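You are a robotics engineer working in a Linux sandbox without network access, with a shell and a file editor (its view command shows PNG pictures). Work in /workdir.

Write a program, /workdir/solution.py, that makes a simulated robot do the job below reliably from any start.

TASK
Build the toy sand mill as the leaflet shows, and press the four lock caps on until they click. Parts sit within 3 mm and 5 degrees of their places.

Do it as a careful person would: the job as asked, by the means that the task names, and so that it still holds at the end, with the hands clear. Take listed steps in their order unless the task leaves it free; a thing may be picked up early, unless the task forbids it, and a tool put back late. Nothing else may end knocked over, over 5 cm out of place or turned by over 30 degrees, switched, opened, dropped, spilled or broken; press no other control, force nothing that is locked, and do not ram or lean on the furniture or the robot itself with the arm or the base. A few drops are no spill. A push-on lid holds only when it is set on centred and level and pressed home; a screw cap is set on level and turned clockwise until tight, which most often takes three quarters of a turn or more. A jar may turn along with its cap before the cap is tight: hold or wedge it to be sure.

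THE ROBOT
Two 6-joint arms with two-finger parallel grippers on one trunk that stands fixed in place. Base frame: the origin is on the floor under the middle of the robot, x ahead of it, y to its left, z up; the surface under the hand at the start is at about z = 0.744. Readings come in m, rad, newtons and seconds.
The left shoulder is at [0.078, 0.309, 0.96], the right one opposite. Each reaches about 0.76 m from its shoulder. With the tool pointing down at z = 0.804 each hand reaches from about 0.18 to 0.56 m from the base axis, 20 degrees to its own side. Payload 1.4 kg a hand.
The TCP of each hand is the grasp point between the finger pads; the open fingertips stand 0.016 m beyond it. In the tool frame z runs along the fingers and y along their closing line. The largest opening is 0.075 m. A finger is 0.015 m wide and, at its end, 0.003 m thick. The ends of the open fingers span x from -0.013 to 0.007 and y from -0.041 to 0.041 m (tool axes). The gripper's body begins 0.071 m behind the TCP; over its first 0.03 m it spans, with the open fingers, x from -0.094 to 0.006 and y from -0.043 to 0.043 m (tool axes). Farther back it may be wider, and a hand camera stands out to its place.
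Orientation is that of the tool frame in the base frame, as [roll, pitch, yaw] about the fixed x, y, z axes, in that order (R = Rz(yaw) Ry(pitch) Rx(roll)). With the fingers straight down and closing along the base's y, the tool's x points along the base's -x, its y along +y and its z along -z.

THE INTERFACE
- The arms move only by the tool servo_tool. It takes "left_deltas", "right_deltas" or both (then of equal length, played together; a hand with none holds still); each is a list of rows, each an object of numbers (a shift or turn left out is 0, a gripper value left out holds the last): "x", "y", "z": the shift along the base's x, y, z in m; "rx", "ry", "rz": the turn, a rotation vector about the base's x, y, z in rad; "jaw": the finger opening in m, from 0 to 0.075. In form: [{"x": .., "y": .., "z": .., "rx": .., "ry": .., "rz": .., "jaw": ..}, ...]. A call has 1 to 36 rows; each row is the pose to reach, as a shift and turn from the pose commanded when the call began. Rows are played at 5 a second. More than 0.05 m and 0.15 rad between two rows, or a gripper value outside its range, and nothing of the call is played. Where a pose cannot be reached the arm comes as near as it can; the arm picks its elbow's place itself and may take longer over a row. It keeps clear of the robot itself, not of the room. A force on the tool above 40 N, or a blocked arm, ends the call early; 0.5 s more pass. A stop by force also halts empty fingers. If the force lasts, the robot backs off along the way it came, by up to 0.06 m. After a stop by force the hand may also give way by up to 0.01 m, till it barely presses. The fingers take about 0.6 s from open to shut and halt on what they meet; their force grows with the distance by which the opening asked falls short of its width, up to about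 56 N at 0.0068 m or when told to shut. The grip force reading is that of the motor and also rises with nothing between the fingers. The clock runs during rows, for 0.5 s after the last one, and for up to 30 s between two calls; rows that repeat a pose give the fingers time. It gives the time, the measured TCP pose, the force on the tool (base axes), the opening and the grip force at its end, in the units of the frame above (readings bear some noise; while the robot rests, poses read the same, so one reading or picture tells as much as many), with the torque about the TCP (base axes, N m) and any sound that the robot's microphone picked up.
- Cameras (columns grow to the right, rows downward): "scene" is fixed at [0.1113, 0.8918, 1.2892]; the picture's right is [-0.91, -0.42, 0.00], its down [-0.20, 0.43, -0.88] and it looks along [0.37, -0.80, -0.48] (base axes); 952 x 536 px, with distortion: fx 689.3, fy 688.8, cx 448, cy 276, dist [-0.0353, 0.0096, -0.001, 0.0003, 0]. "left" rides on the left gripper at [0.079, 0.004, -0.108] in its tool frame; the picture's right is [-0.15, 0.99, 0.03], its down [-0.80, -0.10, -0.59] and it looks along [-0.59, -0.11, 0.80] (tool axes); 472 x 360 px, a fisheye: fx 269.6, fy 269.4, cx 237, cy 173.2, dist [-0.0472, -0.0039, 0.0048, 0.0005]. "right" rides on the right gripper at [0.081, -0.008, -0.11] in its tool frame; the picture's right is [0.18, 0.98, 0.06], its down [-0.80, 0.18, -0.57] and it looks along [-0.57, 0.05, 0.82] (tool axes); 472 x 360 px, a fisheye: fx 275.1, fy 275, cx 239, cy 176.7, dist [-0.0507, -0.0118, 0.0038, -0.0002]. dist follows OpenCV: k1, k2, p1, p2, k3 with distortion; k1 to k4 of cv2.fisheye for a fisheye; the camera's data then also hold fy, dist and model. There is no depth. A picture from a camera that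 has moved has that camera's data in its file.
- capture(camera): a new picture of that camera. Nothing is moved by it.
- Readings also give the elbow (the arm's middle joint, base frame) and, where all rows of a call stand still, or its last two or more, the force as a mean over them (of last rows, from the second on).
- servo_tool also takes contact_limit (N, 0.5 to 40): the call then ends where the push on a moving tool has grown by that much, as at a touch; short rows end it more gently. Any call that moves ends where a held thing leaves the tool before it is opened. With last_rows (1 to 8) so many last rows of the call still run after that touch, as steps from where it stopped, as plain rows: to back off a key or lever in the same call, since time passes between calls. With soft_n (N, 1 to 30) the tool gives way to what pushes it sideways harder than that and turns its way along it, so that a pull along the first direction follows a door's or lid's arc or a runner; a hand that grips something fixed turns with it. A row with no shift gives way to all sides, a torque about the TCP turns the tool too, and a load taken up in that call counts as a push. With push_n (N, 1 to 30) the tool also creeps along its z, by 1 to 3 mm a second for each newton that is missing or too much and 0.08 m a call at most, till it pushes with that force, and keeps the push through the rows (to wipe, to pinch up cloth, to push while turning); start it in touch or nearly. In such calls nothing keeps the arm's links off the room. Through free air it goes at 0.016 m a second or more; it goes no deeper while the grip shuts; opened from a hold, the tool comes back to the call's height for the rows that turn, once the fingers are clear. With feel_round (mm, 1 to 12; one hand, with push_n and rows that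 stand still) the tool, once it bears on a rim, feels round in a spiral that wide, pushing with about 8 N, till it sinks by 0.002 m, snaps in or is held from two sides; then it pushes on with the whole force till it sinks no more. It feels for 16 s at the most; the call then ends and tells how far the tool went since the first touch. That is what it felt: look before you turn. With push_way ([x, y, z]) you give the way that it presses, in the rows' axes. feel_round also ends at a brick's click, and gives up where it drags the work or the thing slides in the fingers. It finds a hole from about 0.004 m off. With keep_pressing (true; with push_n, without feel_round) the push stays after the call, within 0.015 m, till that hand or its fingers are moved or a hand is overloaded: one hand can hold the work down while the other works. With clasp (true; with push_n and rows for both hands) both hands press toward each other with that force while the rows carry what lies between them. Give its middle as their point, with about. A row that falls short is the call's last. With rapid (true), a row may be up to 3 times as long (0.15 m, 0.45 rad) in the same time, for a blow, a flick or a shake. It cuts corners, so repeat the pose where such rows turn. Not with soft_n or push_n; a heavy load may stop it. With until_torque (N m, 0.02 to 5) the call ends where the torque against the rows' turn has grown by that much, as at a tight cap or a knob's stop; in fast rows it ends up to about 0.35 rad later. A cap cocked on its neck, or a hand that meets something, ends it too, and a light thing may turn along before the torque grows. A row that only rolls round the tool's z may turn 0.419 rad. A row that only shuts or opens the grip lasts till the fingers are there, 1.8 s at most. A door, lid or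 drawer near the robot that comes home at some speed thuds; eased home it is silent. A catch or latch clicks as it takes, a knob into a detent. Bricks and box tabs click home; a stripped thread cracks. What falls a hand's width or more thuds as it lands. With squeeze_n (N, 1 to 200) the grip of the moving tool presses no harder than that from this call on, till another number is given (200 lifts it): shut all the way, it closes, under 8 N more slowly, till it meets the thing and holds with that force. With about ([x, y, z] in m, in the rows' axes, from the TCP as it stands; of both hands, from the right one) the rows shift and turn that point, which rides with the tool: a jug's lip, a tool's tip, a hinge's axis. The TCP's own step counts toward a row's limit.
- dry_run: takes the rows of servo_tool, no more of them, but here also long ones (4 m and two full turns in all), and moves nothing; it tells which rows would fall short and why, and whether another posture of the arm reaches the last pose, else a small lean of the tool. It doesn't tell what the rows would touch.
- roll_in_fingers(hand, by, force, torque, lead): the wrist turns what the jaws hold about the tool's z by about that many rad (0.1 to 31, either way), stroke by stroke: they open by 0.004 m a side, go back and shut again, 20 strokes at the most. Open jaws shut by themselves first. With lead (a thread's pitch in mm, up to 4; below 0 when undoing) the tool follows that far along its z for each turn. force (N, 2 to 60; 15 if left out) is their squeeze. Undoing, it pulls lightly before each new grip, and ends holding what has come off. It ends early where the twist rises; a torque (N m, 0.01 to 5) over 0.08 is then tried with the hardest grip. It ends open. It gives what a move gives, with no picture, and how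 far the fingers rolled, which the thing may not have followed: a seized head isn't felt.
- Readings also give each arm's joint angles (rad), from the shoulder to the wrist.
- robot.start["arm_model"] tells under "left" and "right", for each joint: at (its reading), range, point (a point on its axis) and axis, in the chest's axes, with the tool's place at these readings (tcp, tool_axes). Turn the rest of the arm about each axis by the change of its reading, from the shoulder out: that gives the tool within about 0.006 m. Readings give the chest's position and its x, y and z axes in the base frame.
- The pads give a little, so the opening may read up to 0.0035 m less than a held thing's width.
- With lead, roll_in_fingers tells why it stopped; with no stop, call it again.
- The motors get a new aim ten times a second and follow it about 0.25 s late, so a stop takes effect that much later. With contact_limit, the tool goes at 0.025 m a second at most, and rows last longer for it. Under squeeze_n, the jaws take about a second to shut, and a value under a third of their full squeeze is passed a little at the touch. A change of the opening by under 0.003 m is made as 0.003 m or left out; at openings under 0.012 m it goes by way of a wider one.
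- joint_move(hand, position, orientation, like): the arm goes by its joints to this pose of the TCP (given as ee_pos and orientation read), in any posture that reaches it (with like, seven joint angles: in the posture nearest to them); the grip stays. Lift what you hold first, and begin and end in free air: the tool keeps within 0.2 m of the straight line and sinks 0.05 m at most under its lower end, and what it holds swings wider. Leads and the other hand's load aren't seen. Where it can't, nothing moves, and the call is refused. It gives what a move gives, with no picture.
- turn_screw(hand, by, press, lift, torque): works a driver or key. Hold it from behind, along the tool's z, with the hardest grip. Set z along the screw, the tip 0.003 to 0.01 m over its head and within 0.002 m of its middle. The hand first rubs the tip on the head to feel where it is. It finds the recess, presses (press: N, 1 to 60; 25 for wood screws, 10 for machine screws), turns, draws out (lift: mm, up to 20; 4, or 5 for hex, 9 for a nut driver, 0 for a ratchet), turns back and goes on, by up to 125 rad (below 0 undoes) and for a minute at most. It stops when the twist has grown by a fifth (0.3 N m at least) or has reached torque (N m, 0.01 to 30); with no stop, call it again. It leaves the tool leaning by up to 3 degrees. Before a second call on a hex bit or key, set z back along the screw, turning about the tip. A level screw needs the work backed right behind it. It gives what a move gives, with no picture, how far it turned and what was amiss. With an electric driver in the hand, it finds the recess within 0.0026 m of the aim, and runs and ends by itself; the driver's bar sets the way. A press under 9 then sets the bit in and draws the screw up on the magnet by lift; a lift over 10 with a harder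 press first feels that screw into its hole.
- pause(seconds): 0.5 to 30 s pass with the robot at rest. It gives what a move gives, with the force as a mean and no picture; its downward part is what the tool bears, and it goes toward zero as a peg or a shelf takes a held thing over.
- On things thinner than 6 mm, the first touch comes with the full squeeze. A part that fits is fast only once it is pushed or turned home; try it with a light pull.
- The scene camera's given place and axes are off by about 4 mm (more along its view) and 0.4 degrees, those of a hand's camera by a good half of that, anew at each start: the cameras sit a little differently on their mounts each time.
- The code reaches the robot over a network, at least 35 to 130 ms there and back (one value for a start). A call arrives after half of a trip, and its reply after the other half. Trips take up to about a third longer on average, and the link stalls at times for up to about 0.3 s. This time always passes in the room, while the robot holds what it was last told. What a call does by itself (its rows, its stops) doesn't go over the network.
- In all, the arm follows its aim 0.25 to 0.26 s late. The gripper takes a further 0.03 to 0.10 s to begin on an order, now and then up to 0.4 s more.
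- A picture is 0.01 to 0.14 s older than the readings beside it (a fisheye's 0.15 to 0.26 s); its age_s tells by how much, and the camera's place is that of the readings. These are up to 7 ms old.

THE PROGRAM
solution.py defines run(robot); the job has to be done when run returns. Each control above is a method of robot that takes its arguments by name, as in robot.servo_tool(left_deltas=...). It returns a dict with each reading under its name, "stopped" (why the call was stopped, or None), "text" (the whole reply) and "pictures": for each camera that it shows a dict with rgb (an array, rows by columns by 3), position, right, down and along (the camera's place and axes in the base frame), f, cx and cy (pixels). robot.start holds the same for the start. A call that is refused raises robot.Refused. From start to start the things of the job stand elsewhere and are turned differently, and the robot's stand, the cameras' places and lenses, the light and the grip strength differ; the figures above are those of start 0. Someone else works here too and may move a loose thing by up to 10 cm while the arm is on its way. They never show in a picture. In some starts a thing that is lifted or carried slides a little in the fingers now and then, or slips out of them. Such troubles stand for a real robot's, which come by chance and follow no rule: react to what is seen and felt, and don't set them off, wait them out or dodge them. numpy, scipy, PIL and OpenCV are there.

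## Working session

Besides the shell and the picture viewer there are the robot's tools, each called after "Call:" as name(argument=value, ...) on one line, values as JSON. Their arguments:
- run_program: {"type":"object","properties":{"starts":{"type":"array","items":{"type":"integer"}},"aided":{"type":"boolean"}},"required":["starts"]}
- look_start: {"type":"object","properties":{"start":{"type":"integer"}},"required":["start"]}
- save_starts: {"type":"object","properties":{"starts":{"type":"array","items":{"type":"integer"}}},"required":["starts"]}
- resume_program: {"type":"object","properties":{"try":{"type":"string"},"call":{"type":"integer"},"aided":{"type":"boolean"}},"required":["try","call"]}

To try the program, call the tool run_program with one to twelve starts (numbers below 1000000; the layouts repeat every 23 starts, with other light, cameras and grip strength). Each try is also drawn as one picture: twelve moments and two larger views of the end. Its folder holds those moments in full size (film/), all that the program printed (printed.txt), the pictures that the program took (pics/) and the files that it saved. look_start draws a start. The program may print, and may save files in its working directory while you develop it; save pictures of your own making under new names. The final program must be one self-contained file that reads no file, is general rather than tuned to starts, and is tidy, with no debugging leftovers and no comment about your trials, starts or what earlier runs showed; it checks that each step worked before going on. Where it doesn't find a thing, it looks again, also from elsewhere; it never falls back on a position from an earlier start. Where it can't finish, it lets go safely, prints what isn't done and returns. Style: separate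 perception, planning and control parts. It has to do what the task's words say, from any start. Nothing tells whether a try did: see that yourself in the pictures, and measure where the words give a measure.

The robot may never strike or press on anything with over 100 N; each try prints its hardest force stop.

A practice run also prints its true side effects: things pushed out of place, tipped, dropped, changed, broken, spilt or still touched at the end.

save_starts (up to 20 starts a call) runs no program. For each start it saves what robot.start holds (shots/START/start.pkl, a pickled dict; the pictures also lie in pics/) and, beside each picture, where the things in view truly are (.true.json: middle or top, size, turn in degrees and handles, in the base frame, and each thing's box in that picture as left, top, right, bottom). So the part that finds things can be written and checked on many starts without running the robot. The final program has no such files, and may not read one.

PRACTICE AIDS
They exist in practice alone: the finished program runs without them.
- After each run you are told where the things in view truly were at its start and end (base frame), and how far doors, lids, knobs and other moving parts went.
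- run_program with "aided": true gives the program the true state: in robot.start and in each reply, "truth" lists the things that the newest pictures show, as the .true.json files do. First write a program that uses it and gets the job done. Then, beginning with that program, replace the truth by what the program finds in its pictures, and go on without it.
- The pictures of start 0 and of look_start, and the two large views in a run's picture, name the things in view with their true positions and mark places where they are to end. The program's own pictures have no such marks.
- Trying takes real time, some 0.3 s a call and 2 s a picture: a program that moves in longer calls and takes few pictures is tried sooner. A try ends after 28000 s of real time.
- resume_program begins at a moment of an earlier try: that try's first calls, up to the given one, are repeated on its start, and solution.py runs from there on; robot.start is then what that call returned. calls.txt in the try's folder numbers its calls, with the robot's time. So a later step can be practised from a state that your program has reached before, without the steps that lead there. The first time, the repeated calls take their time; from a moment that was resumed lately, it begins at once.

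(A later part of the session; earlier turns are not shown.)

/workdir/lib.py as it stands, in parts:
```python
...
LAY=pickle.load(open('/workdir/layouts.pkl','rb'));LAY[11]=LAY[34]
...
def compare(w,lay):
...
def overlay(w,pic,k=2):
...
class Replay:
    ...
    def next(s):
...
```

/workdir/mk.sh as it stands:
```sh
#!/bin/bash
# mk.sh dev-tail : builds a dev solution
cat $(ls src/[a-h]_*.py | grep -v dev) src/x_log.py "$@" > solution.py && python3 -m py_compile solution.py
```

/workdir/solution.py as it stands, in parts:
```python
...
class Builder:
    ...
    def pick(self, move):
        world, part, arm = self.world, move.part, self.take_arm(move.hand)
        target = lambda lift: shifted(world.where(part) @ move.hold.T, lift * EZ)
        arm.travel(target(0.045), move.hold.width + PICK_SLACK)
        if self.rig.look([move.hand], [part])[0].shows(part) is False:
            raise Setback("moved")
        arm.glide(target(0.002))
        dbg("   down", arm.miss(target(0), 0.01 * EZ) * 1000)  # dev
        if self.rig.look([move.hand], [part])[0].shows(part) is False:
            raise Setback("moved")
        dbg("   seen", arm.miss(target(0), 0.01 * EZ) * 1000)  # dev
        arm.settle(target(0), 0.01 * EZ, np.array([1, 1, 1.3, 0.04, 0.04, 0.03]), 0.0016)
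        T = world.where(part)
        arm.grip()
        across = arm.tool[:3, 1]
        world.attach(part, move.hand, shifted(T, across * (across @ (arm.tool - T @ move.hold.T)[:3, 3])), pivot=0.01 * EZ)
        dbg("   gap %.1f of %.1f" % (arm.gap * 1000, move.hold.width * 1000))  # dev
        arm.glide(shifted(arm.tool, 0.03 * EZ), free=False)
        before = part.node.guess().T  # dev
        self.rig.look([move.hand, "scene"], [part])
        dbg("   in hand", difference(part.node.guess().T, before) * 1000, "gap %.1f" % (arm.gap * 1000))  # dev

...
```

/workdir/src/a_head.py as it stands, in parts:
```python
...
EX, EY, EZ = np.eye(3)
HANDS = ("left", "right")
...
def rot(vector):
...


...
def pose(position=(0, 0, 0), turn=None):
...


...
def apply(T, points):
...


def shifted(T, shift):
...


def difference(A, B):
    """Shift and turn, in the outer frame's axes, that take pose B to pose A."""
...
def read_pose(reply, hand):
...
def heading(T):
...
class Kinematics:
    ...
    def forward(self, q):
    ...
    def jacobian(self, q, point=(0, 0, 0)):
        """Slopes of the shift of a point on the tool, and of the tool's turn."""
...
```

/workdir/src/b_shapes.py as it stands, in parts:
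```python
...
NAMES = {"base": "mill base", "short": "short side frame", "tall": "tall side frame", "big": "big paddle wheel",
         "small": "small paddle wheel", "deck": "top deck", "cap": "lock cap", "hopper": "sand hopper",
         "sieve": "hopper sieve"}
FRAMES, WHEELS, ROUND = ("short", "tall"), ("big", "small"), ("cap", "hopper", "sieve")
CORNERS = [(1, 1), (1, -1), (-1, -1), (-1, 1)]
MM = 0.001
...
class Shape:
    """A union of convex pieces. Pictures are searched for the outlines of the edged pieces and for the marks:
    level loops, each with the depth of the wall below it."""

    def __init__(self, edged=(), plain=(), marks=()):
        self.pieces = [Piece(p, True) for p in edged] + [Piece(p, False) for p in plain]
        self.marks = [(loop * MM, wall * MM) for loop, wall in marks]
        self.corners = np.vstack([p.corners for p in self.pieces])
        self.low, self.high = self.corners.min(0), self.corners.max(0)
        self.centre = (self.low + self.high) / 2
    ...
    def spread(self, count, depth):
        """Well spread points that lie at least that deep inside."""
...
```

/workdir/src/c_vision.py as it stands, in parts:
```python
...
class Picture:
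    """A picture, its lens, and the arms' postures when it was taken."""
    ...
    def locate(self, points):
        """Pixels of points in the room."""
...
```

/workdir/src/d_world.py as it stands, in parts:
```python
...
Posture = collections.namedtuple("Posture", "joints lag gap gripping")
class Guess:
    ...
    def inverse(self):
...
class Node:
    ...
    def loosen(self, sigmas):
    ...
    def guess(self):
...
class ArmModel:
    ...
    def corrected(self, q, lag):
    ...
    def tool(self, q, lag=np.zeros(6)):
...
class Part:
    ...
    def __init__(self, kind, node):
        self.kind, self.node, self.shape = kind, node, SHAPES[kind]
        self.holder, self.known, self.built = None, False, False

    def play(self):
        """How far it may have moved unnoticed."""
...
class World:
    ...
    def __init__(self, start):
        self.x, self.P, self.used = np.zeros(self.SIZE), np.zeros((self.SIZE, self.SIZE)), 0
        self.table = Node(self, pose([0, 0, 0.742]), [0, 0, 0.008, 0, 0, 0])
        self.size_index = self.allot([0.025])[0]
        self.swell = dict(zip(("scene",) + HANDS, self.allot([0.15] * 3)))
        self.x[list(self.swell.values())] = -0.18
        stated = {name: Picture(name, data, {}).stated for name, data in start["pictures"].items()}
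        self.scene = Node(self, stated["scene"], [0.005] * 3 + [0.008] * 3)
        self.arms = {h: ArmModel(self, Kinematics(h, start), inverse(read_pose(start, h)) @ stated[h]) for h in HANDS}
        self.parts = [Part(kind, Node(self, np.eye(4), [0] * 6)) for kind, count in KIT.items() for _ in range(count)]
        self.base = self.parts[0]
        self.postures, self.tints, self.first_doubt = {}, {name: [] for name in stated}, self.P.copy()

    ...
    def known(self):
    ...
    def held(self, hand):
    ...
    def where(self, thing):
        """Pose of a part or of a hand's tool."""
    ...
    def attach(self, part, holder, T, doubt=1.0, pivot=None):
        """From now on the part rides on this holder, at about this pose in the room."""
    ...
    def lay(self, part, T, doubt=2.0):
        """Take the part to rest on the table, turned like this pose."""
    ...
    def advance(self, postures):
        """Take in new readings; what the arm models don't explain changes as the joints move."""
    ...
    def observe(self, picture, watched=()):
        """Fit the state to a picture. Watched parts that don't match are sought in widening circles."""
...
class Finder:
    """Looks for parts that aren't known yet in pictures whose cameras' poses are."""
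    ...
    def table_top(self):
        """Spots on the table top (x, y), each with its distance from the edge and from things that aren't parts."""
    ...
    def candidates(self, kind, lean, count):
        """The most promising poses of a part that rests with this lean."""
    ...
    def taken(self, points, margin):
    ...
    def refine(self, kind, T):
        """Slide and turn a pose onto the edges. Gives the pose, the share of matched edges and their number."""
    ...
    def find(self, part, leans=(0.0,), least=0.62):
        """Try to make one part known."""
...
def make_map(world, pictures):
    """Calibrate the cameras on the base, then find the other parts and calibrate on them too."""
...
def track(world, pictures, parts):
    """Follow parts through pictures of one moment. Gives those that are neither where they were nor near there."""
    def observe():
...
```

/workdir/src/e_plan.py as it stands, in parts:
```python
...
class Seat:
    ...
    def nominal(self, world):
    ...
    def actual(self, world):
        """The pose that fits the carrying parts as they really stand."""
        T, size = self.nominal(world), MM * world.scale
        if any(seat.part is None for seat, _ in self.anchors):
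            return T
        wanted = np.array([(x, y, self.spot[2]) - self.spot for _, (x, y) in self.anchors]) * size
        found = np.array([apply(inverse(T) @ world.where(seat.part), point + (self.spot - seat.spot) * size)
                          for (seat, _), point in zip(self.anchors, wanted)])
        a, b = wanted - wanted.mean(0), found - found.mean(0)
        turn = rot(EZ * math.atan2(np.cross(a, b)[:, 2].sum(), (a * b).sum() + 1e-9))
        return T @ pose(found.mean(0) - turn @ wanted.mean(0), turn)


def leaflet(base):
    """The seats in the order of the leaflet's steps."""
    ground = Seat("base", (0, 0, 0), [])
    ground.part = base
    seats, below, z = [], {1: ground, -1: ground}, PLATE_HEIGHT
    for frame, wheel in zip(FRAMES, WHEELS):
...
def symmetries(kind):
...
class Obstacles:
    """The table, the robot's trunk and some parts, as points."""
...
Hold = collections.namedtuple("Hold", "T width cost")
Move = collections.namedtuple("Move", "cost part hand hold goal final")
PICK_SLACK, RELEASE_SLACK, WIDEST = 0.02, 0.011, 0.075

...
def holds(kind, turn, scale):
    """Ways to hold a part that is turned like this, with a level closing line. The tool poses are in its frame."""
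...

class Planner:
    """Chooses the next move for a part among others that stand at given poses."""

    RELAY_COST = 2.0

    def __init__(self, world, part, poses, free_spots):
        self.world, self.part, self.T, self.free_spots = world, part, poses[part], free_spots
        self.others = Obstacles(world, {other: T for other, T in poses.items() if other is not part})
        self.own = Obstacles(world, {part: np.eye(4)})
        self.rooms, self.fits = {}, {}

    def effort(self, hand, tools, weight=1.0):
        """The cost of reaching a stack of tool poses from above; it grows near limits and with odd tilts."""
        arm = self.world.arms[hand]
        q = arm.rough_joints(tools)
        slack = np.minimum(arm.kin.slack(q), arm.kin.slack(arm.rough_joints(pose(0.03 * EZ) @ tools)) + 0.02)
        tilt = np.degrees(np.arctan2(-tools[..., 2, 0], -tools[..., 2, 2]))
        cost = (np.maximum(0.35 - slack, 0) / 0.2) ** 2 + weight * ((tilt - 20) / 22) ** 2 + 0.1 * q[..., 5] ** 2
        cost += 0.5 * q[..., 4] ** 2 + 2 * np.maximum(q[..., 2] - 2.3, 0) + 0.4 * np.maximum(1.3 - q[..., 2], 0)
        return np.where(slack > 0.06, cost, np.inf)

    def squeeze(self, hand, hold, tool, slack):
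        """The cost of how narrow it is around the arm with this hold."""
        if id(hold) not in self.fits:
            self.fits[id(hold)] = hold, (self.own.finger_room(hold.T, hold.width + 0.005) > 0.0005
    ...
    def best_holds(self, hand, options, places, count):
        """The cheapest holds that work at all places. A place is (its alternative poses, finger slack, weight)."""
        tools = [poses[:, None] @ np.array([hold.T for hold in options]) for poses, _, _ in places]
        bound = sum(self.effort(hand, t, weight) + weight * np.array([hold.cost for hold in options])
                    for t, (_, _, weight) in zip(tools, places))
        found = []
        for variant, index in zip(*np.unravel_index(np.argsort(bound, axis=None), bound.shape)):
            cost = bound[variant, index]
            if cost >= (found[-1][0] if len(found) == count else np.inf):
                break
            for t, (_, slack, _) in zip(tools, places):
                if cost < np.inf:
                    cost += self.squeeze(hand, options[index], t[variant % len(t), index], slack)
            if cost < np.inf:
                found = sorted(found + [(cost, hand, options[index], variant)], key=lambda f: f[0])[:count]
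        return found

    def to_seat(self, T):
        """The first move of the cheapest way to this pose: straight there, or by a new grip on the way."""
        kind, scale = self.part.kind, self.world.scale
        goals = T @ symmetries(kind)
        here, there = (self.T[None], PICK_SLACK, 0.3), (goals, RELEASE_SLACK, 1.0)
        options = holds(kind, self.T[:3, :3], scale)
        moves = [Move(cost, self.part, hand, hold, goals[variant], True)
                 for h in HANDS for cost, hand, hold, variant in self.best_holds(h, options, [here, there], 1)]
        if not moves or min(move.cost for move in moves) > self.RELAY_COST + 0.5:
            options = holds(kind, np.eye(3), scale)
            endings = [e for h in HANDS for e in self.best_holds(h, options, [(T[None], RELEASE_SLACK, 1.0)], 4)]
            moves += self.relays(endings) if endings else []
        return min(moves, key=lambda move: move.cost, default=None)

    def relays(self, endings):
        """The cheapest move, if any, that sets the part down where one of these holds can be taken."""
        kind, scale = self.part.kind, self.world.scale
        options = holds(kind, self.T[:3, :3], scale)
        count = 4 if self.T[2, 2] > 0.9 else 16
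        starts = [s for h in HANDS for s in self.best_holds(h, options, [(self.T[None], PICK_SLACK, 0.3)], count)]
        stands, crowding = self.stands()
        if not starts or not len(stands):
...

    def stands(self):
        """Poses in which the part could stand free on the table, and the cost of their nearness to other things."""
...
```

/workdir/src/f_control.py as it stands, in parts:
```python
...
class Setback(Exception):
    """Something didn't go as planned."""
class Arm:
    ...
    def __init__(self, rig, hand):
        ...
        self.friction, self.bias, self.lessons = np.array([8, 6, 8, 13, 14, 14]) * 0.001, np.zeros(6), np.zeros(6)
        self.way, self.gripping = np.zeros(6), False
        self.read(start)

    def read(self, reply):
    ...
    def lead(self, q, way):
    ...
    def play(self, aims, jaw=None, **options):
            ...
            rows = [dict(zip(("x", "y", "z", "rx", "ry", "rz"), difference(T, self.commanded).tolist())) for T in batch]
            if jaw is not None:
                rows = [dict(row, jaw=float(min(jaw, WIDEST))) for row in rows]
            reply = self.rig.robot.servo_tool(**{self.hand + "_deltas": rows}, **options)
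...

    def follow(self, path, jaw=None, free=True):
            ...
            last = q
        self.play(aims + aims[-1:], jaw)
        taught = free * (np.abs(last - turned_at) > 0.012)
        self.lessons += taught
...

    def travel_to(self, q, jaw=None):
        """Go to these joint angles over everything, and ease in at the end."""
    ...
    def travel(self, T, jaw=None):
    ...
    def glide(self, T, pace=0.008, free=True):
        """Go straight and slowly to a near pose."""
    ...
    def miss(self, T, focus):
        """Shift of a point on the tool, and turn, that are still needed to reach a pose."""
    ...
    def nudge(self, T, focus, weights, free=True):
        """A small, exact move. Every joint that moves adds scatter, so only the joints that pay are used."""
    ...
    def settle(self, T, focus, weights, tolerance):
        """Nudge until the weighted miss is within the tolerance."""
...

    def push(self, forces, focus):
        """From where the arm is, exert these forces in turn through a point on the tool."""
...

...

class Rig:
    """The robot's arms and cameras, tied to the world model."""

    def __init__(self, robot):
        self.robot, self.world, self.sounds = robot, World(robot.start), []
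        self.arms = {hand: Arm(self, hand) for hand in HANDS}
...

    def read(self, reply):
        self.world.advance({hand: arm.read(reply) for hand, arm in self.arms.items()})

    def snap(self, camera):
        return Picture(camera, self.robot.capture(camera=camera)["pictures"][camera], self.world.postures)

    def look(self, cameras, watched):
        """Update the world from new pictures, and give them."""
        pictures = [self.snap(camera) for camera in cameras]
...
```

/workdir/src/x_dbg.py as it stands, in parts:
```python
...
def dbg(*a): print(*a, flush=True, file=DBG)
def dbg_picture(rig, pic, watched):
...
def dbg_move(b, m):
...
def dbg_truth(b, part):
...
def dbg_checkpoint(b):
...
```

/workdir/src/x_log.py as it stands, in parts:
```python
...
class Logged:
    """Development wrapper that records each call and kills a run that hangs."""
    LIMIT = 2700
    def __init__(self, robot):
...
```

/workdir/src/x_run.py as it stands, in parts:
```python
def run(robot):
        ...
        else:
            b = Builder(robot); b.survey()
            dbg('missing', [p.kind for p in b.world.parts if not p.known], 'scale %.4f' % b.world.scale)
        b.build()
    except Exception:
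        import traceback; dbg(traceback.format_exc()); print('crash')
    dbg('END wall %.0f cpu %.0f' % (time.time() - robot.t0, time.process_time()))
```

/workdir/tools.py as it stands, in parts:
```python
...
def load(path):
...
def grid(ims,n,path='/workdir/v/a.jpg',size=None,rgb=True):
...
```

View /workdir/v/a.jpg

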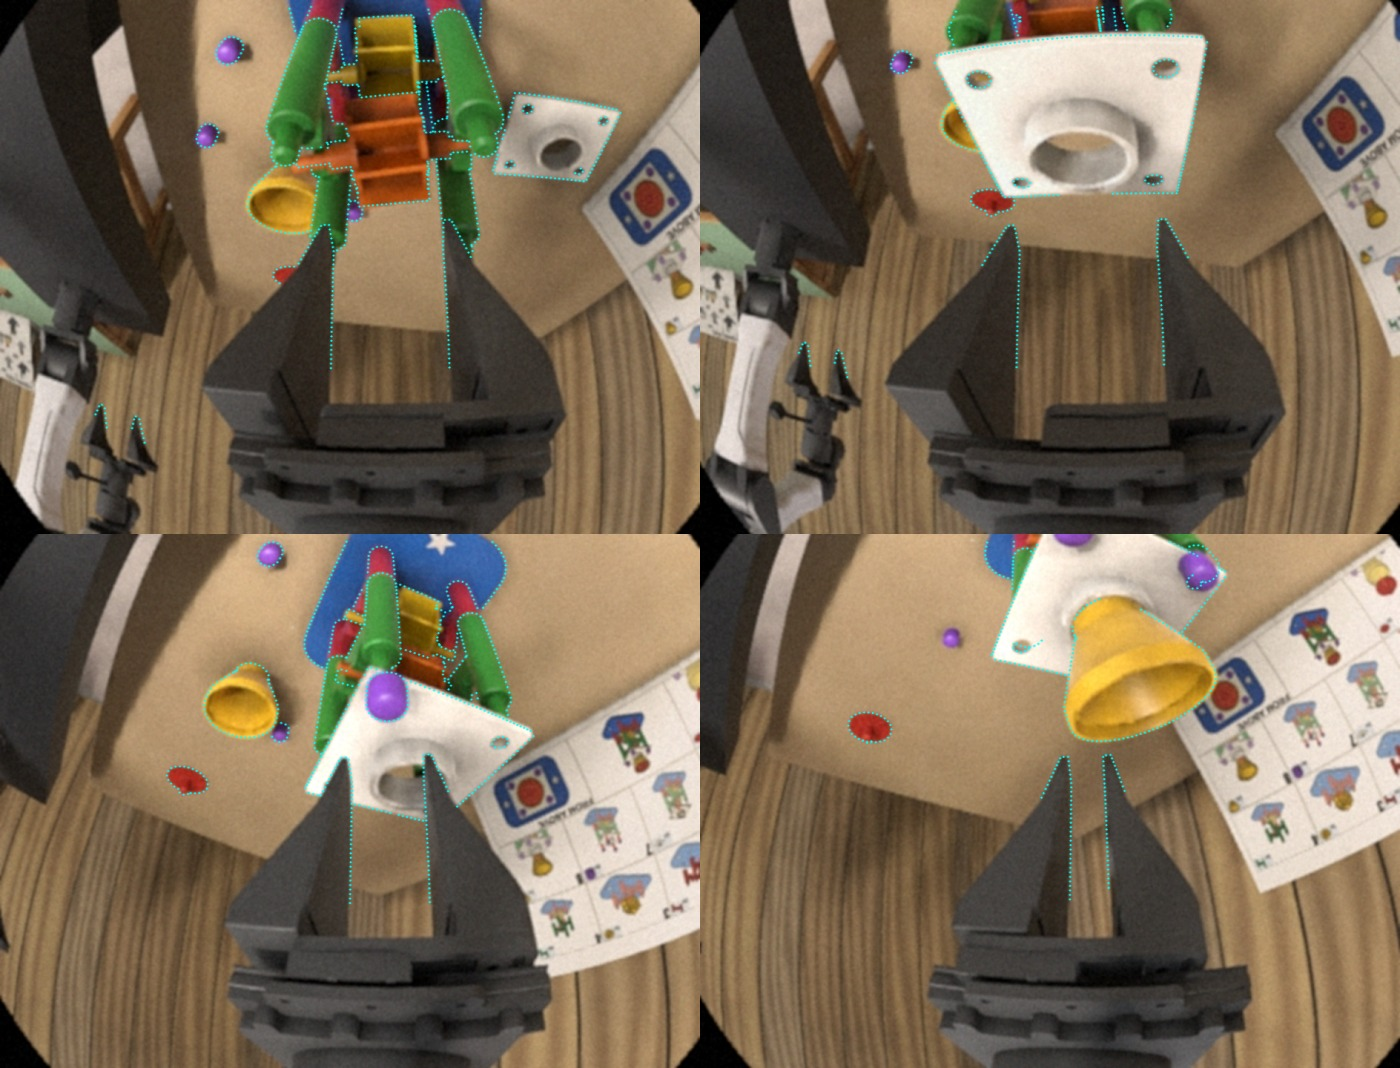

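```bash
cd /workdir && cat > ed.py <<'EOF'
def sub(path,a,b,n=1):
    path='/workdir/src/'+path
    s=open(path).read();assert s.count(a)>=1,(path,a);assert n==0 or s.count(a)==1,('many',a);open(path,'w').write(s.replace(a,b))
def between(path,a,b,new):
    """Replace from the start of a up to (not including) b; b None = to the end."""
    path='/workdir/src/'+path
    s=open(path).read();i=s.index(a);j=len(s) if b is None else s.index(b,i+1);open(path,'w').write(s[:i]+new+s[j:])
EOF
python3 - <<'EOF'
from ed import *
sub('e_plan.py','''        return T @ pose(found.mean(0) - turn @ wanted.mean(0), turn)
''','''        return T @ pose(found.mean(0) - turn @ wanted.mean(0), turn)

    def offset(self, world, part):
        """Distance and angle between a part and this seat, leaving out turns that don't matter."""
        T = inverse(self.actual(world)) @ world.where(part)
        axes = [1] if self.kind in WHEELS else [2] if self.kind in ROUND else [0, 1, 2]
        return np.linalg.norm(T[:3, 3]), math.acos(min(np.abs(np.diag(T)[axes]).min(), 1))
''')
between('e_plan.py','class Planner:','    def effort','''class Planner:
    """Chooses the next move for a part, held or not, among others that stand at given poses."""

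    RELAY_COST = 2.0

    def __init__(self, world, part, poses, free_spots):
        self.world, self.part, self.T, self.free_spots = world, part, poses[part], free_spots
        self.others = Obstacles(world, {other: T for other, T in poses.items() if other is not part})
        self.own = Obstacles(world, {part: np.eye(4)})
        self.rooms, self.fits = {}, {}
        if part.holder in HANDS:
            hold = Hold(inverse(part.node.guess().T), world.postures[part.holder].gap + PAD_GIVE, 0.0)
            self.hands, self.options, self.fits[id(hold)] = [part.holder], [hold], (hold, True)
        else:
            self.hands, self.options = HANDS, holds(part.kind, self.T[:3, :3], world.scale)

''')
between('e_plan.py','    def to_seat','        stands, crowding = self.stands()','''    def first_holds(self, places, count):
        """Like best_holds, for either hand, beginning where the part is."""
        if self.part.holder not in HANDS:
            places = [(self.T[None], PICK_SLACK, 0.3)] + places
        if not places:
            return [(0.0, self.part.holder, self.options[0], 0)]
        return [found for hand in self.hands for found in self.best_holds(hand, self.options, places, count)]

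    def to_seat(self, T, regrip=False):
        """The first move of the cheapest way to this pose: straight there, or by a new grip on the way."""
        goals = T @ symmetries(self.part.kind)
        moves = [Move(cost + 99 * regrip, self.part, hand, hold, goals[variant], True)
                 for cost, hand, hold, variant in self.first_holds([(goals, RELEASE_SLACK, 1.0)], 1)]
        if not moves or min(move.cost for move in moves) > self.RELAY_COST + 0.5:
            options = holds(self.part.kind, np.eye(3), self.world.scale)
            endings = [e for h in HANDS for e in self.best_holds(h, options, [(T[None], RELEASE_SLACK, 1.0)], 4)]
            moves += self.relays(endings) if endings else []
        return min(moves, key=lambda move: move.cost, default=None)

    def relays(self, endings):
        """The cheapest move, if any, that sets the part down where one of these holds can be taken."""
        kind, starts = self.part.kind, self.first_holds([], 4 if self.T[2, 2] > 0.9 else 16)
''')
sub('e_plan.py','PICK_SLACK, RELEASE_SLACK, WIDEST = 0.02, 0.011, 0.075','PICK_SLACK, RELEASE_SLACK, WIDEST, PAD_GIVE = 0.02, 0.011, 0.075, 0.001')
sub('e_plan.py','''        tools = [poses[:, None] @ np.array([hold.T for hold in options]) for poses, _, _ in places]''','''        tools = [poses[:, None] @ np.reshape([hold.T for hold in options], (-1, 4, 4)) for poses, _, _ in places]''')
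# --- control
sub('f_control.py','''        self.way, self.gripping = np.zeros(6), False''','''        self.way, self.stuck, self.gripping = np.zeros(6), np.zeros(6), False''')
sub('f_control.py','''            if jaw is not None:
''','''            if jaw is not None and not self.gripping:
''')
between('f_control.py','        self.play(aims + aims[-1:], jaw)','        taught =','''        begin = self.joints
        self.play(aims[:-1] + [aims[-1] + self.stuck * (self.stuck * way > 0)] * 2, jaw)
        still = free * (np.abs(last - begin) > 0.001) * (np.abs(self.joints - begin) < 0.4 * np.abs(last - begin))
        self.stuck = still * way * np.clip(self.stuck * way + 0.6 * self.SCATTER, 0.6 * self.SCATTER, 0.008)
''')
between('f_control.py','    def push(self','class Rig','''    def press(self, force, focus, sink):
        """Press down through a point on the tool, and ease off. The force is plumb once that has sunk this far."""
        q = self.kin.inverse(shifted(self.kin.forward(self.joints), -sink * EZ))
        twist = -force * self.kin.jacobian(self.model.corrected(q, self.way)[0], focus)[2] / self.STIFFNESS
        twists = np.outer([0.25, 0.5, 0.75, 1, 1, 1, 1, 0.6, 0.3, 0.1], twist)
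        self.play([q + twist + self.lead(q, 0.7 * np.tanh(twist / 0.01)) for twist in twists])

    def grip(self):
        self.play([self.joints + self.bias] * 5, 0.0)
        self.gripping = True

    def open(self, opening):
        self.gripping = False
        self.play([self.joints + self.bias] * 3, opening)


''')
sub('f_control.py','''        self.world.advance({hand: arm.read(reply) for hand, arm in self.arms.items()})
''','''        self.world.advance({hand: arm.read(reply) for hand, arm in self.arms.items()})
        self.clicks += str(reply.get("heard")).count("click")
''')
sub('f_control.py','self.robot, self.world, self.sounds = robot, World(robot.start), []','self.robot, self.world, self.clicks = robot, World(robot.start), 0')
between('f_control.py','\n    def look(self',None,'')
EOF
cat > src/g_task.py <<'EOF'


# ======================================================================================
# The job: looking around
# ======================================================================================

class Scout:
    """Takes the cameras where they are needed, with one arm over the table at a time."""

    # Azimuth toward the robot's middle, reach, tilt and height of the tool.
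    SURVEY = ((0.1, 0.26, 0.1, 0.24), (0.75, 0.28, 0.15, 0.24), (0.65, 0.42, 0.6, 0.24), (0.1, 0.4, 0.6, 0.24),
              (-0.5, 0.38, 0.5, 0.24))
    SEARCH = [(azimuth, reach, tilt, 0.29) for azimuth in (-1.0, -0.45, 0.1, 0.65, 1.1)
              for reach, tilt in ((0.22, 0.2), (0.44, 0.65))][:-1]
    PARKED = (-1.45, 0.2, 0.15, 0.27)

    def __init__(self, rig):
        self.rig, self.world = rig, rig.world
        self.parked, self.free_spots = set(), np.zeros((0, 3))

    def lookout(self, hand, azimuth, reach, tilt, height):
        yaw = rot(EZ * azimuth * (-1 if hand == "left" else 1))
        position = self.rig.arms[hand].kin.origin * [1, 1, 0] + yaw @ [reach, 0, self.world.table_height + height]
        return pose(position, yaw @ rot(EY * (math.pi - tilt)))

    def go(self, hand, lookout):
        arm = self.rig.arms[hand]
        arm.travel_to(arm.kin.inverse(self.lookout(hand, *lookout)), WIDEST)

    def park(self, hand):
        if hand not in self.parked:
            self.go(hand, self.PARKED)
            self.parked.add(hand)

    def take_arm(self, hand):
        self.park(HANDS[hand == "left"])
        self.parked.discard(hand)
        return self.rig.arms[hand]

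    def snap_from(self, hand, lookout):
        self.take_arm(hand)
        self.go(hand, lookout)
        return self.rig.snap(hand)

    def survey(self):
        """Map the table and calibrate the arms."""
        world, rig = self.world, self.rig
        pictures = [Picture(hand, rig.robot.start["pictures"][hand], world.postures) for hand in HANDS]
        for lookouts in (self.SURVEY, self.SEARCH):
            pictures += [self.snap_from(hand, lookout) for hand in HANDS for lookout in lookouts]
            self.park(HANDS[-1])
            pictures.insert(0, rig.snap("scene"))
            make_map(world, pictures)
            for picture in pictures: dbg_picture(rig, picture, [])  # dev
            if world.base.known:
                self.free_spots = Finder(world, pictures).table_top()
                return

    def search(self, parts):
        """Look for lost parts from ever more places, beginning near where they last were."""
        world = self.world
        last = world.where(parts[0])[:2, 3]

        def detour(hand, lookout):
            return np.linalg.norm(apply(self.lookout(hand, *lookout), [-0.05, 0, 0.3])[:2] - last) + 0.1 * (hand in self.parked)

        lookouts, pictures = [(hand, lookout) for hand in HANDS for lookout in self.SEARCH], []
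        while lookouts and not all(part.known for part in parts):
            lookouts.sort(key=lambda choice: -detour(*choice))
            new = [self.snap_from(*lookouts.pop())] + [self.rig.snap("scene") for _ in range(len(pictures) < 4)]
            for picture in new:
                world.observe(picture)
            pictures += new
            finder = Finder(world, pictures)
            for part in parts:
                if not part.known and finder.find(part, LEANS[part.kind], 0.8 if len(pictures) < 4 else 0.62):
                    for picture in pictures:
                        world.observe(picture, [part])
            for picture in new: dbg_picture(self.rig, picture, parts)  # dev
        dbg("   searched", [(p.kind, p.known, world.where(p)[:3, 3] * 1000, round(world.where(p)[2, 2], 2)) for p in parts])  # dev

    def watch(self, cameras, parts):
        """Update the world from new pictures, and make sure that these parts are there."""
        pictures = [self.rig.snap(camera) for camera in cameras]
        lost = next(track(self.world, pictures, parts), None)
        for picture in pictures: dbg_picture(self.rig, picture, parts)  # dev
        if lost is not None:
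            lost.known = False
            raise Setback(f"the {NAMES[lost.kind]} isn't where it was")


# ======================================================================================
# The job: building
# ======================================================================================

class Builder:
    """Works through the leaflet, one checked move at a time."""

    MOST_MOVES, MOST_TRIES = 60, 9
    SEATED = 0.0025, math.radians(4)
    DITHER = np.array([(0, 0, 0), (0, 0, 0), (0, 1, 0), (0, -1, 0), (1, 0, 0), (-1, 0, 0)]) * 0.0012
    FORCES = {"cap": (6, 14, 22, 30, 36), "short": (5, 10), "tall": (5, 10), "deck": (4, 8)}

    def __init__(self, robot):
        self.rig = Rig(robot)
        self.world, self.scout = self.rig.world, Scout(self.rig)
        self.seats, self.tries = leaflet(self.world.base), collections.Counter()
        self.low_arm, self.picked_at, self.regrip = None, None, False

    def build(self):
        for _ in range(self.MOST_MOVES):
            try:
                self.back_off()
                dbg_checkpoint(self)  # dev
                seat = self.next_seat()
                move = self.plan(seat) if seat is not None and self.tries[seat] < self.MOST_TRIES else None
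                if move is None:
                    return
                dbg_move(self, move)  # dev
                self.tries[seat] += 1
                self.carry_out(move, seat)
            except (Setback, self.rig.robot.Refused) as setback:
                print("Setback:", setback)
                dbg("SETBACK", setback)  # dev

    def next_seat(self):
        """The first empty seat, after a search for whatever is missing to fill it."""
        lost = [part for part in self.world.parts if part.built and not part.known]
        if lost:
            self.scout.search(lost)
        for seat in self.seats:
            if seat.part in lost:
                seat.part.built, seat.part = False, None
        seat = next((seat for seat in self.seats if seat.part is None), None)
        lost = [part for part in self.world.parts if seat and part.kind == seat.kind and not part.known]
        if lost:
            self.scout.search(lost)
        return seat if self.world.base.known else None

    def plan(self, seat):
        world = self.world
        poses = {part: world.where(part) for part in world.known()}
        parts = [part for part in poses if part.holder in HANDS] or [p for p in poses if p.kind == seat.kind and not p.built]
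        moves = [Planner(world, part, poses, self.scout.free_spots).to_seat(seat.actual(world), self.regrip) for part in parts]
        self.regrip = False
        return min(filter(None, moves), key=lambda move: (move.part.holder is None, move.cost), default=None)

    def carry_out(self, move, seat):
        turn = inverse(seat.actual(self.world)) @ move.goal
        arm = self.scout.take_arm(move.hand)
        if move.part.holder != move.hand:
            self.pick(arm, move.part, move.hold)
        if move.final:
            self.fit(arm, move.part, seat, turn)
        else:
            self.set_down(arm, move.part, move.goal)

    def back_off(self):
        """After a setback: drop the belief in a grip that is gone, and rise clear of the work."""
        for hand, arm in self.rig.arms.items():
            part = self.world.held(hand)
            if part is not None and arm.gap < 0.0004:
                part.known = False
            if arm.gripping and self.world.held(hand) is None:
                arm.open(arm.gap + RELEASE_SLACK)
        arm, self.low_arm = self.low_arm, None
        if arm is not None:
            arm.glide(shifted(arm.tool, 0.04 * EZ), free=False)

    def pick(self, arm, part, hold):
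        world, focus = self.world, 0.01 * EZ
        target = lambda lift: shifted(world.where(part) @ hold.T, lift * EZ)
        planned = target(0)
        arm.travel(target(0.045), hold.width + PICK_SLACK)
        self.scout.watch([arm.hand], [part])
        if np.linalg.norm(difference(target(0), planned) * [1, 1, 1, 0.05, 0.05, 0.05]) > 0.008:
            raise Setback(f"the {NAMES[part.kind]} has moved")
        self.low_arm = arm
        arm.glide(target(0.002))
        self.scout.watch([arm.hand], [part])
        dbg("   seen", arm.miss(target(0), focus) * 1000)  # dev
        if np.linalg.norm(arm.miss(target(0), focus)[:3]) > 0.012:
            raise Setback(f"the fingers don't get to the {NAMES[part.kind]}")
        arm.settle(target(0), focus, np.array([1, 1, 1.3, 0.04, 0.04, 0.03]), 0.0016)
        T, self.picked_at = world.where(part), arm.tool
        arm.grip()
        dbg("   gap %.1f of %.1f" % (arm.gap * 1000, hold.width * 1000))  # dev
        if arm.gap < 0.0004 or abs(arm.gap + PAD_GIVE - hold.width) > 0.004:
            raise Setback(f"the fingers missed the {NAMES[part.kind]}")
        across = arm.tool[:3, 1]
        world.attach(part, arm.hand, shifted(T, across * (across @ (arm.tool - T @ hold.T)[:3, 3])), pivot=focus)
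        arm.glide(shifted(arm.tool, 0.03 * EZ), free=False)
        self.low_arm = None
        before = part.node.guess().T  # dev
        self.scout.watch([arm.hand, "scene"], [part])
        dbg("   in hand", difference(part.node.guess().T, before) * 1000, "gap %.1f" % (arm.gap * 1000))  # dev

    def set_down(self, arm, part, goal):
        world, target = self.world, goal @ inverse(part.node.guess().T)
        arm.travel(shifted(target, 0.025 * EZ))
        self.low_arm = arm
        arm.glide(shifted(target, -0.001 * EZ), 0.005, free=False)
        T = world.where(part)
        arm.open(arm.gap + RELEASE_SLACK)
        world.lay(part, pose(T[:3, 3], goal[:3, :3]))
        self.back_off()
        self.scout.watch([arm.hand], [part])

    def fit(self, arm, part, seat, turn):
        """Put the held part into its seat, let go, and see that it sits there."""
        world, name = self.world, NAMES[part.kind]
        watched = [part, world.base] + [below.part for below, _ in seat.anchors]
        watch = lambda: self.scout.watch([arm.hand, "scene"], watched)
        target = lambda offset: seat.actual(world) @ pose(offset) @ turn @ inverse(part.node.guess().T)
        arm.travel(target((seat.entry + 0.025) * EZ))
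        planned = target(0 * EZ)
        for dither in self.DITHER:
            watch()
            if np.linalg.norm(difference(target(0 * EZ), planned) * [1, 1, 1, 0.06, 0.06, 0.06]) > 0.008:
                raise Setback(f"the {name} or its seat has shifted")
            self.low_arm = arm
            if self.insert(arm, part, seat, lambda lift: target(dither + lift * EZ), watch):
                break
            arm.glide(shifted(arm.tool, 0.018 * EZ), free=False)
            self.shake(watched)
        else:
            self.regrip = True
            raise Setback(f"the {name} doesn't go in")
        T = world.where(part)
        arm.open(arm.gap + PAD_GIVE + RELEASE_SLACK)
        world.attach(part, world.base, T, 2.0)
        self.shake(watched)
        self.back_off()
        watch()
        dbg("   RESULT", difference(world.where(part), seat.nominal(world) @ turn) * 1000, np.array(seat.offset(world, part)) * [1000, 57.3]); dbg_truth(self, part)  # dev
        if np.any(np.greater(seat.offset(world, part), self.SEATED)):
            raise Setback(f"the {name} doesn't sit right")
        seat.part, part.built = part, True

    def insert(self, arm, part, seat, target, watch):
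        """Line the part up just over its seat, lower it and press. Tells whether it went home."""
        focus = part.node.guess().T[:3, 3]
        weights = np.array([1, 1, 0.3, 0.03, 0.03, 0.005 if part.kind in ROUND else 0.04])
        hover, clicks = seat.entry + 0.003, self.rig.clicks
        arm.glide(target(hover + 0.001))
        for _ in range(4):
            arm.settle(target(hover), focus, weights, 0.0009)
            watch()
            dbg("   seen", arm.miss(target(hover), focus) * 1000)  # dev
            if np.linalg.norm(arm.miss(target(hover), focus) * weights) < 0.0012:
                break
        arm.nudge(target(0), focus, weights, free=False)
        dbg("   in", arm.miss(target(0), focus) * 1000, arm.force)  # dev
        height = lambda: -arm.miss(target(0), focus)[2]
        for force in self.FORCES.get(part.kind, (3,)):
            if np.linalg.norm(arm.miss(target(0), focus)[:2]) > 0.004 or (force > 6 and height() > seat.entry - 0.003):
                return False
            arm.press(force, focus, np.clip(height(), 0, 0.004))
            dbg("   push", force, arm.miss(target(0), focus) * 1000, arm.force)  # dev
            if self.rig.clicks > clicks or (part.kind != "cap" and height() < 0.002):
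                return True
        return height() < 0.0035

    @staticmethod
    def shake(parts):
        """Parts that have touched each other may have moved a little."""
        for part in set(parts):
            part.node.loosen(part.play() * (0.25 if part.holder is None else 0.5))
EOF
python3 - <<'EOF'
from ed import *
sub('b_shapes.py','CORNERS = [','''LEANS = {kind: np.radians(angles) for kind, angles in {
    "base": [0], "short": [0, 90], "tall": [0, 90], "big": [0, 44], "small": [0, 35], "deck": [0], "cap": [0, 90],
    "hopper": [0, 68, 180], "sieve": [0, 142]}.items()}
CORNERS = [''')
sub('d_world.py','self.holder, self.known, self.built = None, False, False','self.holder, self.known, self.built = None, False, kind == "base"')
sub('x_run.py','b.survey()','b.scout.survey()')
sub('x_run.py','''        b.build()
''','''        b.build()
        for h in HANDS: b.scout.park(h)
        dbg('DONE' if all(s.part for s in b.seats) else 'NOT DONE')
''')
sub('x_log.py','LIMIT = 2700','LIMIT = 3000')
EOF
./mk.sh src/x_dbg.py src/x_run.py && python3 t15.py 0 2 4 5 7 9 && python3 t11.py
```

```text
2 4s sh:L20p(3) sh:L38p>(4)L20(0) bi:L20(1) ta:L30p(3) ta:L20(1) sm:L30(3) de:L50(3) ca:L38(2) ca:L30(2) ca:L30(2) ca:R45>(4)L30(1) ho:L30(0) si:L30(0)
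4 4s sh:L20(0) sh:L10(1) bi:L10(1) ta:L20(0) ta:L20(0) sm:L20(1) de:L38(1) ca:L20(1) ca:L20(1) ca:L30(1) ca:R20>(4)L30(1) ho:L30(0) si:L30(0)
5 4s sh:L20(0) sh:L38p(6) bi:R20>(5)L20(1) ta:L20p(3) ta:L30p(3) sm:R30>(7)L30(4) de:L20(0) ca:L20(1) ca:L30(1) ca:R45(3) ca:R38(2) ho:L30(1) si:L38(1)
7 2s sh:L10(1) sh:L30(1) bi:L10(1) ta:L20(0) ta:L20(0) sm:L10(1) de:L20(0) ca:L20(1) ca:L20(1) ca:L10(1) ca:L38(2) ho:L20(0) si:L20(0)
9 2s sh:L20(0) sh:L30p(3) bi:L20(1) ta:L20(0) ta:L20(1) sm:L20(2) de:R30(1) ca:L30(1) ca:L30(2) ca:R30(1) ca:R30(2) ho:L30(0) si:R45(2)
208
005_start3 6.7s missing [] dz 3.6 ds -0.0045 gauge 8.0mm 1.0018 worst 0.7 mm (tall) yaw 0.5
    [('small', 29, np.float64(0.65))]
    [('small', 26, np.float64(0.64))]
    [('small', 12, np.float64(0.58))]
    [('sieve', 54, np.float64(0.27))]
    [('small', 12, np.float64(0.67))]
    [('big', 108, np.float64(0.67))]
    [('tall', 52, np.float64(0.59)), ('sieve', 51, np.float64(0.51))]
    [('tall', 37, np.float64(0.61)), ('cap', 17, np.float64(0.65)), ('cap', 16, np.float64(0.66))]
    [('tall', 26, np.float64(0.43))]
    [('tall', 33, np.float64(0.67))]
    [('tall', 32, np.float64(0.65))]
    [('tall', 29, np.float64(0.65))]
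0.06693214871162592 [0.5253 0.7657 0.3833 2.1072 1.9603 2.8197] missing [] dz 4.9 ds -0.0052 gauge 8.2mm 1.0033 worst 0.7 mm (tall) yaw 0.4
208
005_start0 7.0s missing [] dz 3.2 ds 0.0011 gauge 1.8mm 0.9980 worst 0.8 mm (short) yaw 0.6
    [('tall', 15, np.float64(0.02))]
    [('small', 73, np.float64(0.64))]
    [('hopper', 27, np.float64(0.65)), ('small', 90, np.float64(0.64))]
    [('small', 61, np.float64(0.62))]
0.0753399133682251 [0.6773 0.8356 0.633  1.9537 2.2203 2.9971] missing [] dz 4.1 ds -0.0007 gauge 1.8mm 1.0000 worst 1.0 mm (hopper) yaw 1.1
208
005_start10 5.0s missing [] dz 3.0 ds 0.0017 gauge 5.7mm 1.0017 worst 0.9 mm (cap) yaw 51.4
    [('small', 27, np.float64(0.59))]
    [('small', 27, np.float64(0.56))]
    [('big', 11, np.float64(0.64))]
    [('small', 37, np.float64(0.57))]
    [('small', 31, np.float64(0.55))]
    [('small', 37, np.float64(0.59))]
    [('deck', 38, np.float64(0.68))]
    [('big', 16, np.float64(0.62)), ('small', 30, np.float64(0.57))]
    [('big', 49, np.float64(0.66))]
    [('small', 25, np.float64(0.6)), ('deck', 36, np.float64(0.7))]
    [('small', 27, np.float64(0.48))]
    [('small', 26, np.float64(0.5))]
    [('small', 27, np.float64(0.52))]
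0.0766292771985454 [0.4237 0.6929 0.4715 1.3855 1.6558 2.6829] missing [] dz 3.5 ds 0.0001 gauge 5.5mm 1.0034 worst 1.1 mm (cap) yaw 51.7
```

```bash
cd /workdir && cat > t21.py <<'EOF'
from lib import *
name,lay='005_start10',10
L=load(name);w=World(L[0][2]);pics=[]
for n,kw,o in L:
    if n!='capture': post={h:Posture(w.arms[h].kin.inverse(read_pose(o,h)),np.zeros(6),o[h+'_finger_gap'],False) for h in HANDS}
    pics+=[Picture(c,p,post) for c,p in o['pictures'].items()]
by={c:[p for p in pics if p.name==c] for c in('scene','left','right')}
S=by['scene'][1:2]+by['left'][:6]+by['right'][:6];w.advance(post)
of=Finder.refine
def rf(s,k,T):
    r=of(s,k,T)
    if k=='small': print(np.degrees(heading(T)),np.degrees(heading(r[0])),r[0][:3,3],r[1:])
    return r
Finder.refine=rf
make_map(w,S);print(compare(w,lay));part=[p for p in w.parts if p.kind=='small'][0];ims=[]
print([t for t in LAY[10] if 'small' in t['name']])
for p in S:
    if p.matches.get(part,(0,))[0]>5:
        ims.append(cv2.getRectSubPix(overlay(w,p,4),(400,400),tuple(map(float,4*p.locate(w.where(part)[None,:3,3])[0]))));print(p.name,p.matches[part],p.table)
grid(ims,4)
EOF
python3 t21.py
```

```text
12.0 14.661074420866662 [ 0.4282 -0.3461  0.7691] (0.7072346179851251, np.float64(71.16191313270707))
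12.0 14.684208471150791 [ 0.428  -0.3459  0.7691] (0.7072346179851251, np.float64(74.41030060811704))
24.000000000000004 25.29710588594568 [0.335  0.0151 0.7691] (0.28057171564783706, np.float64(49.44473732189549))
144.0 145.77540747106985 [0.3345 0.0118 0.7691] (0.28472222222222227, np.float64(47.0))
0.0 0.0 [0.6425 0.1603 0.7691] (0.29908775433249374, np.float64(34.68450179677289))
missing [] dz 3.0 ds 0.0017 gauge 5.7mm 1.0017 worst 0.9 mm (cap) yaw 51.4
[{'name': 'small paddle wheel', 'centre': [0.433, -0.342, 0.766], 'size': [0.051, 0.091, 0.051], 'yaw': 67.0, 'tilt': 0, 'foot_top_z': [0.741, 0.792], 'box': [74, 146, 105, 187]}]
left (30, np.float64(0.7171633261221426)) [0.1871 0.2111]
left (19, np.float64(0.5263157894736842)) [0.1865 0.2111]
left (19, np.float64(0.5490708566784896)) [0.1868 0.2111]
right (48, np.float64(0.6259772972784606)) [0.1805 0.1259]
```

View /workdir/v/a.jpg

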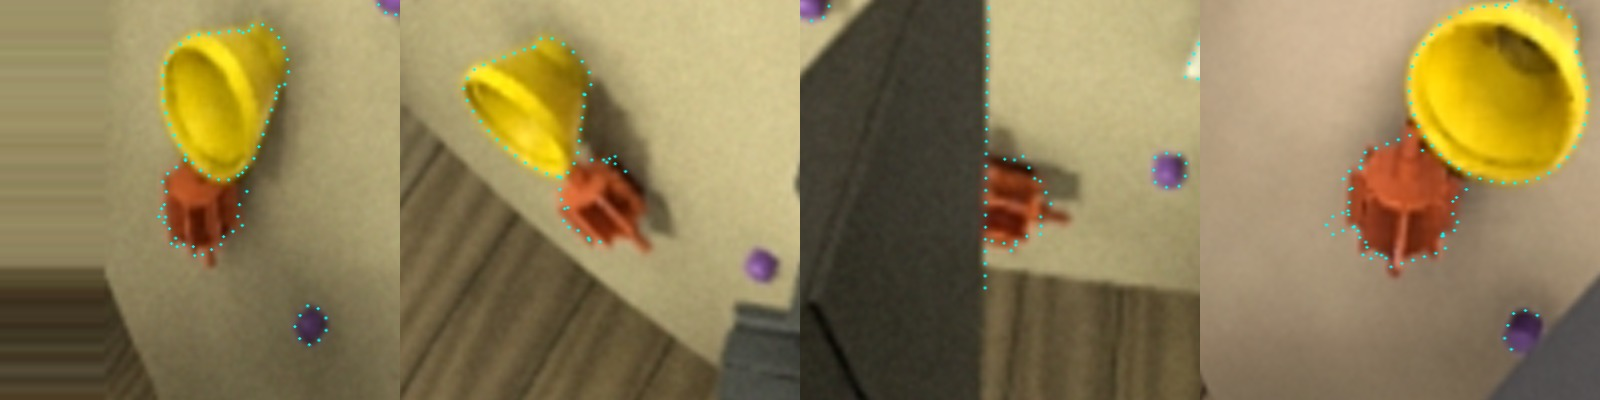

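```bash
cd /workdir && python3 - <<'EOF'
from ed import *
between('d_world.py','        twists = (0, math.pi / 2)','    def taken','''        return [pose(spot, rot(EZ * yaw)) @ rest for _, spot, yaw in sorted(scored, key=lambda s: -s[0])[:count]]

''')
between('d_world.py','    def find(self','def find_base','''    def find(self, part, leans=(0.0,), least=0.62):
        """Try to make one part known."""
        def best_of(candidates, best, enough):
            for T in candidates:
                if best[0] > enough:
                    break
                T, share, matched = self.refine(part.kind, T)
                inside = self.taken(apply(T, part.shape.spread(28, 0.002) * self.world.scale), -0.001).mean()
                if matched >= 18 and inside < 0.05 and share > best[0]:
                    best = share, T
            return best

        share, T = best_of((T for lean in leans for T in self.candidates(part.kind, lean, 5)), (0.4, None), 0.9)
        if T is not None and (part.kind not in ROUND or abs(T[2, 2]) < 0.99):
            centre = apply(T, part.shape.centre * self.world.scale)
            yaws = np.radians(np.arange(22.5, 180 if T[2, 2] > 0.99 else 360, 22.5))
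            turned = (pose(centre, rot(EZ * yaw)) @ shifted(T, -centre) for yaw in yaws)
            share, T = best_of(turned, (share, T), 1.0 if part.kind == "deck" else 0.9)
        if share > least:
            self.world.lay(part, T)
        return part.known


''')
EOF
python3 t11.py | grep 005; ./mk.sh src/x_dbg.py src/x_run.py
```

```text
005_start3 7.8s missing [] dz 3.6 ds -0.0045 gauge 8.0mm 1.0018 worst 0.7 mm (tall) yaw 0.5
0.07361795735913654 [0.5253 0.7657 0.3833 2.1072 1.9603 2.8197] missing [] dz 4.9 ds -0.0052 gauge 8.2mm 1.0033 worst 0.7 mm (tall) yaw 0.4
005_start0 7.2s missing [] dz 3.3 ds 0.0009 gauge 1.9mm 0.9983 worst 0.7 mm (short) yaw 0.9
005_start10 5.5s missing [] dz 3.0 ds 0.0017 gauge 5.7mm 1.0020 worst 0.8 mm (deck) yaw 0.4
```

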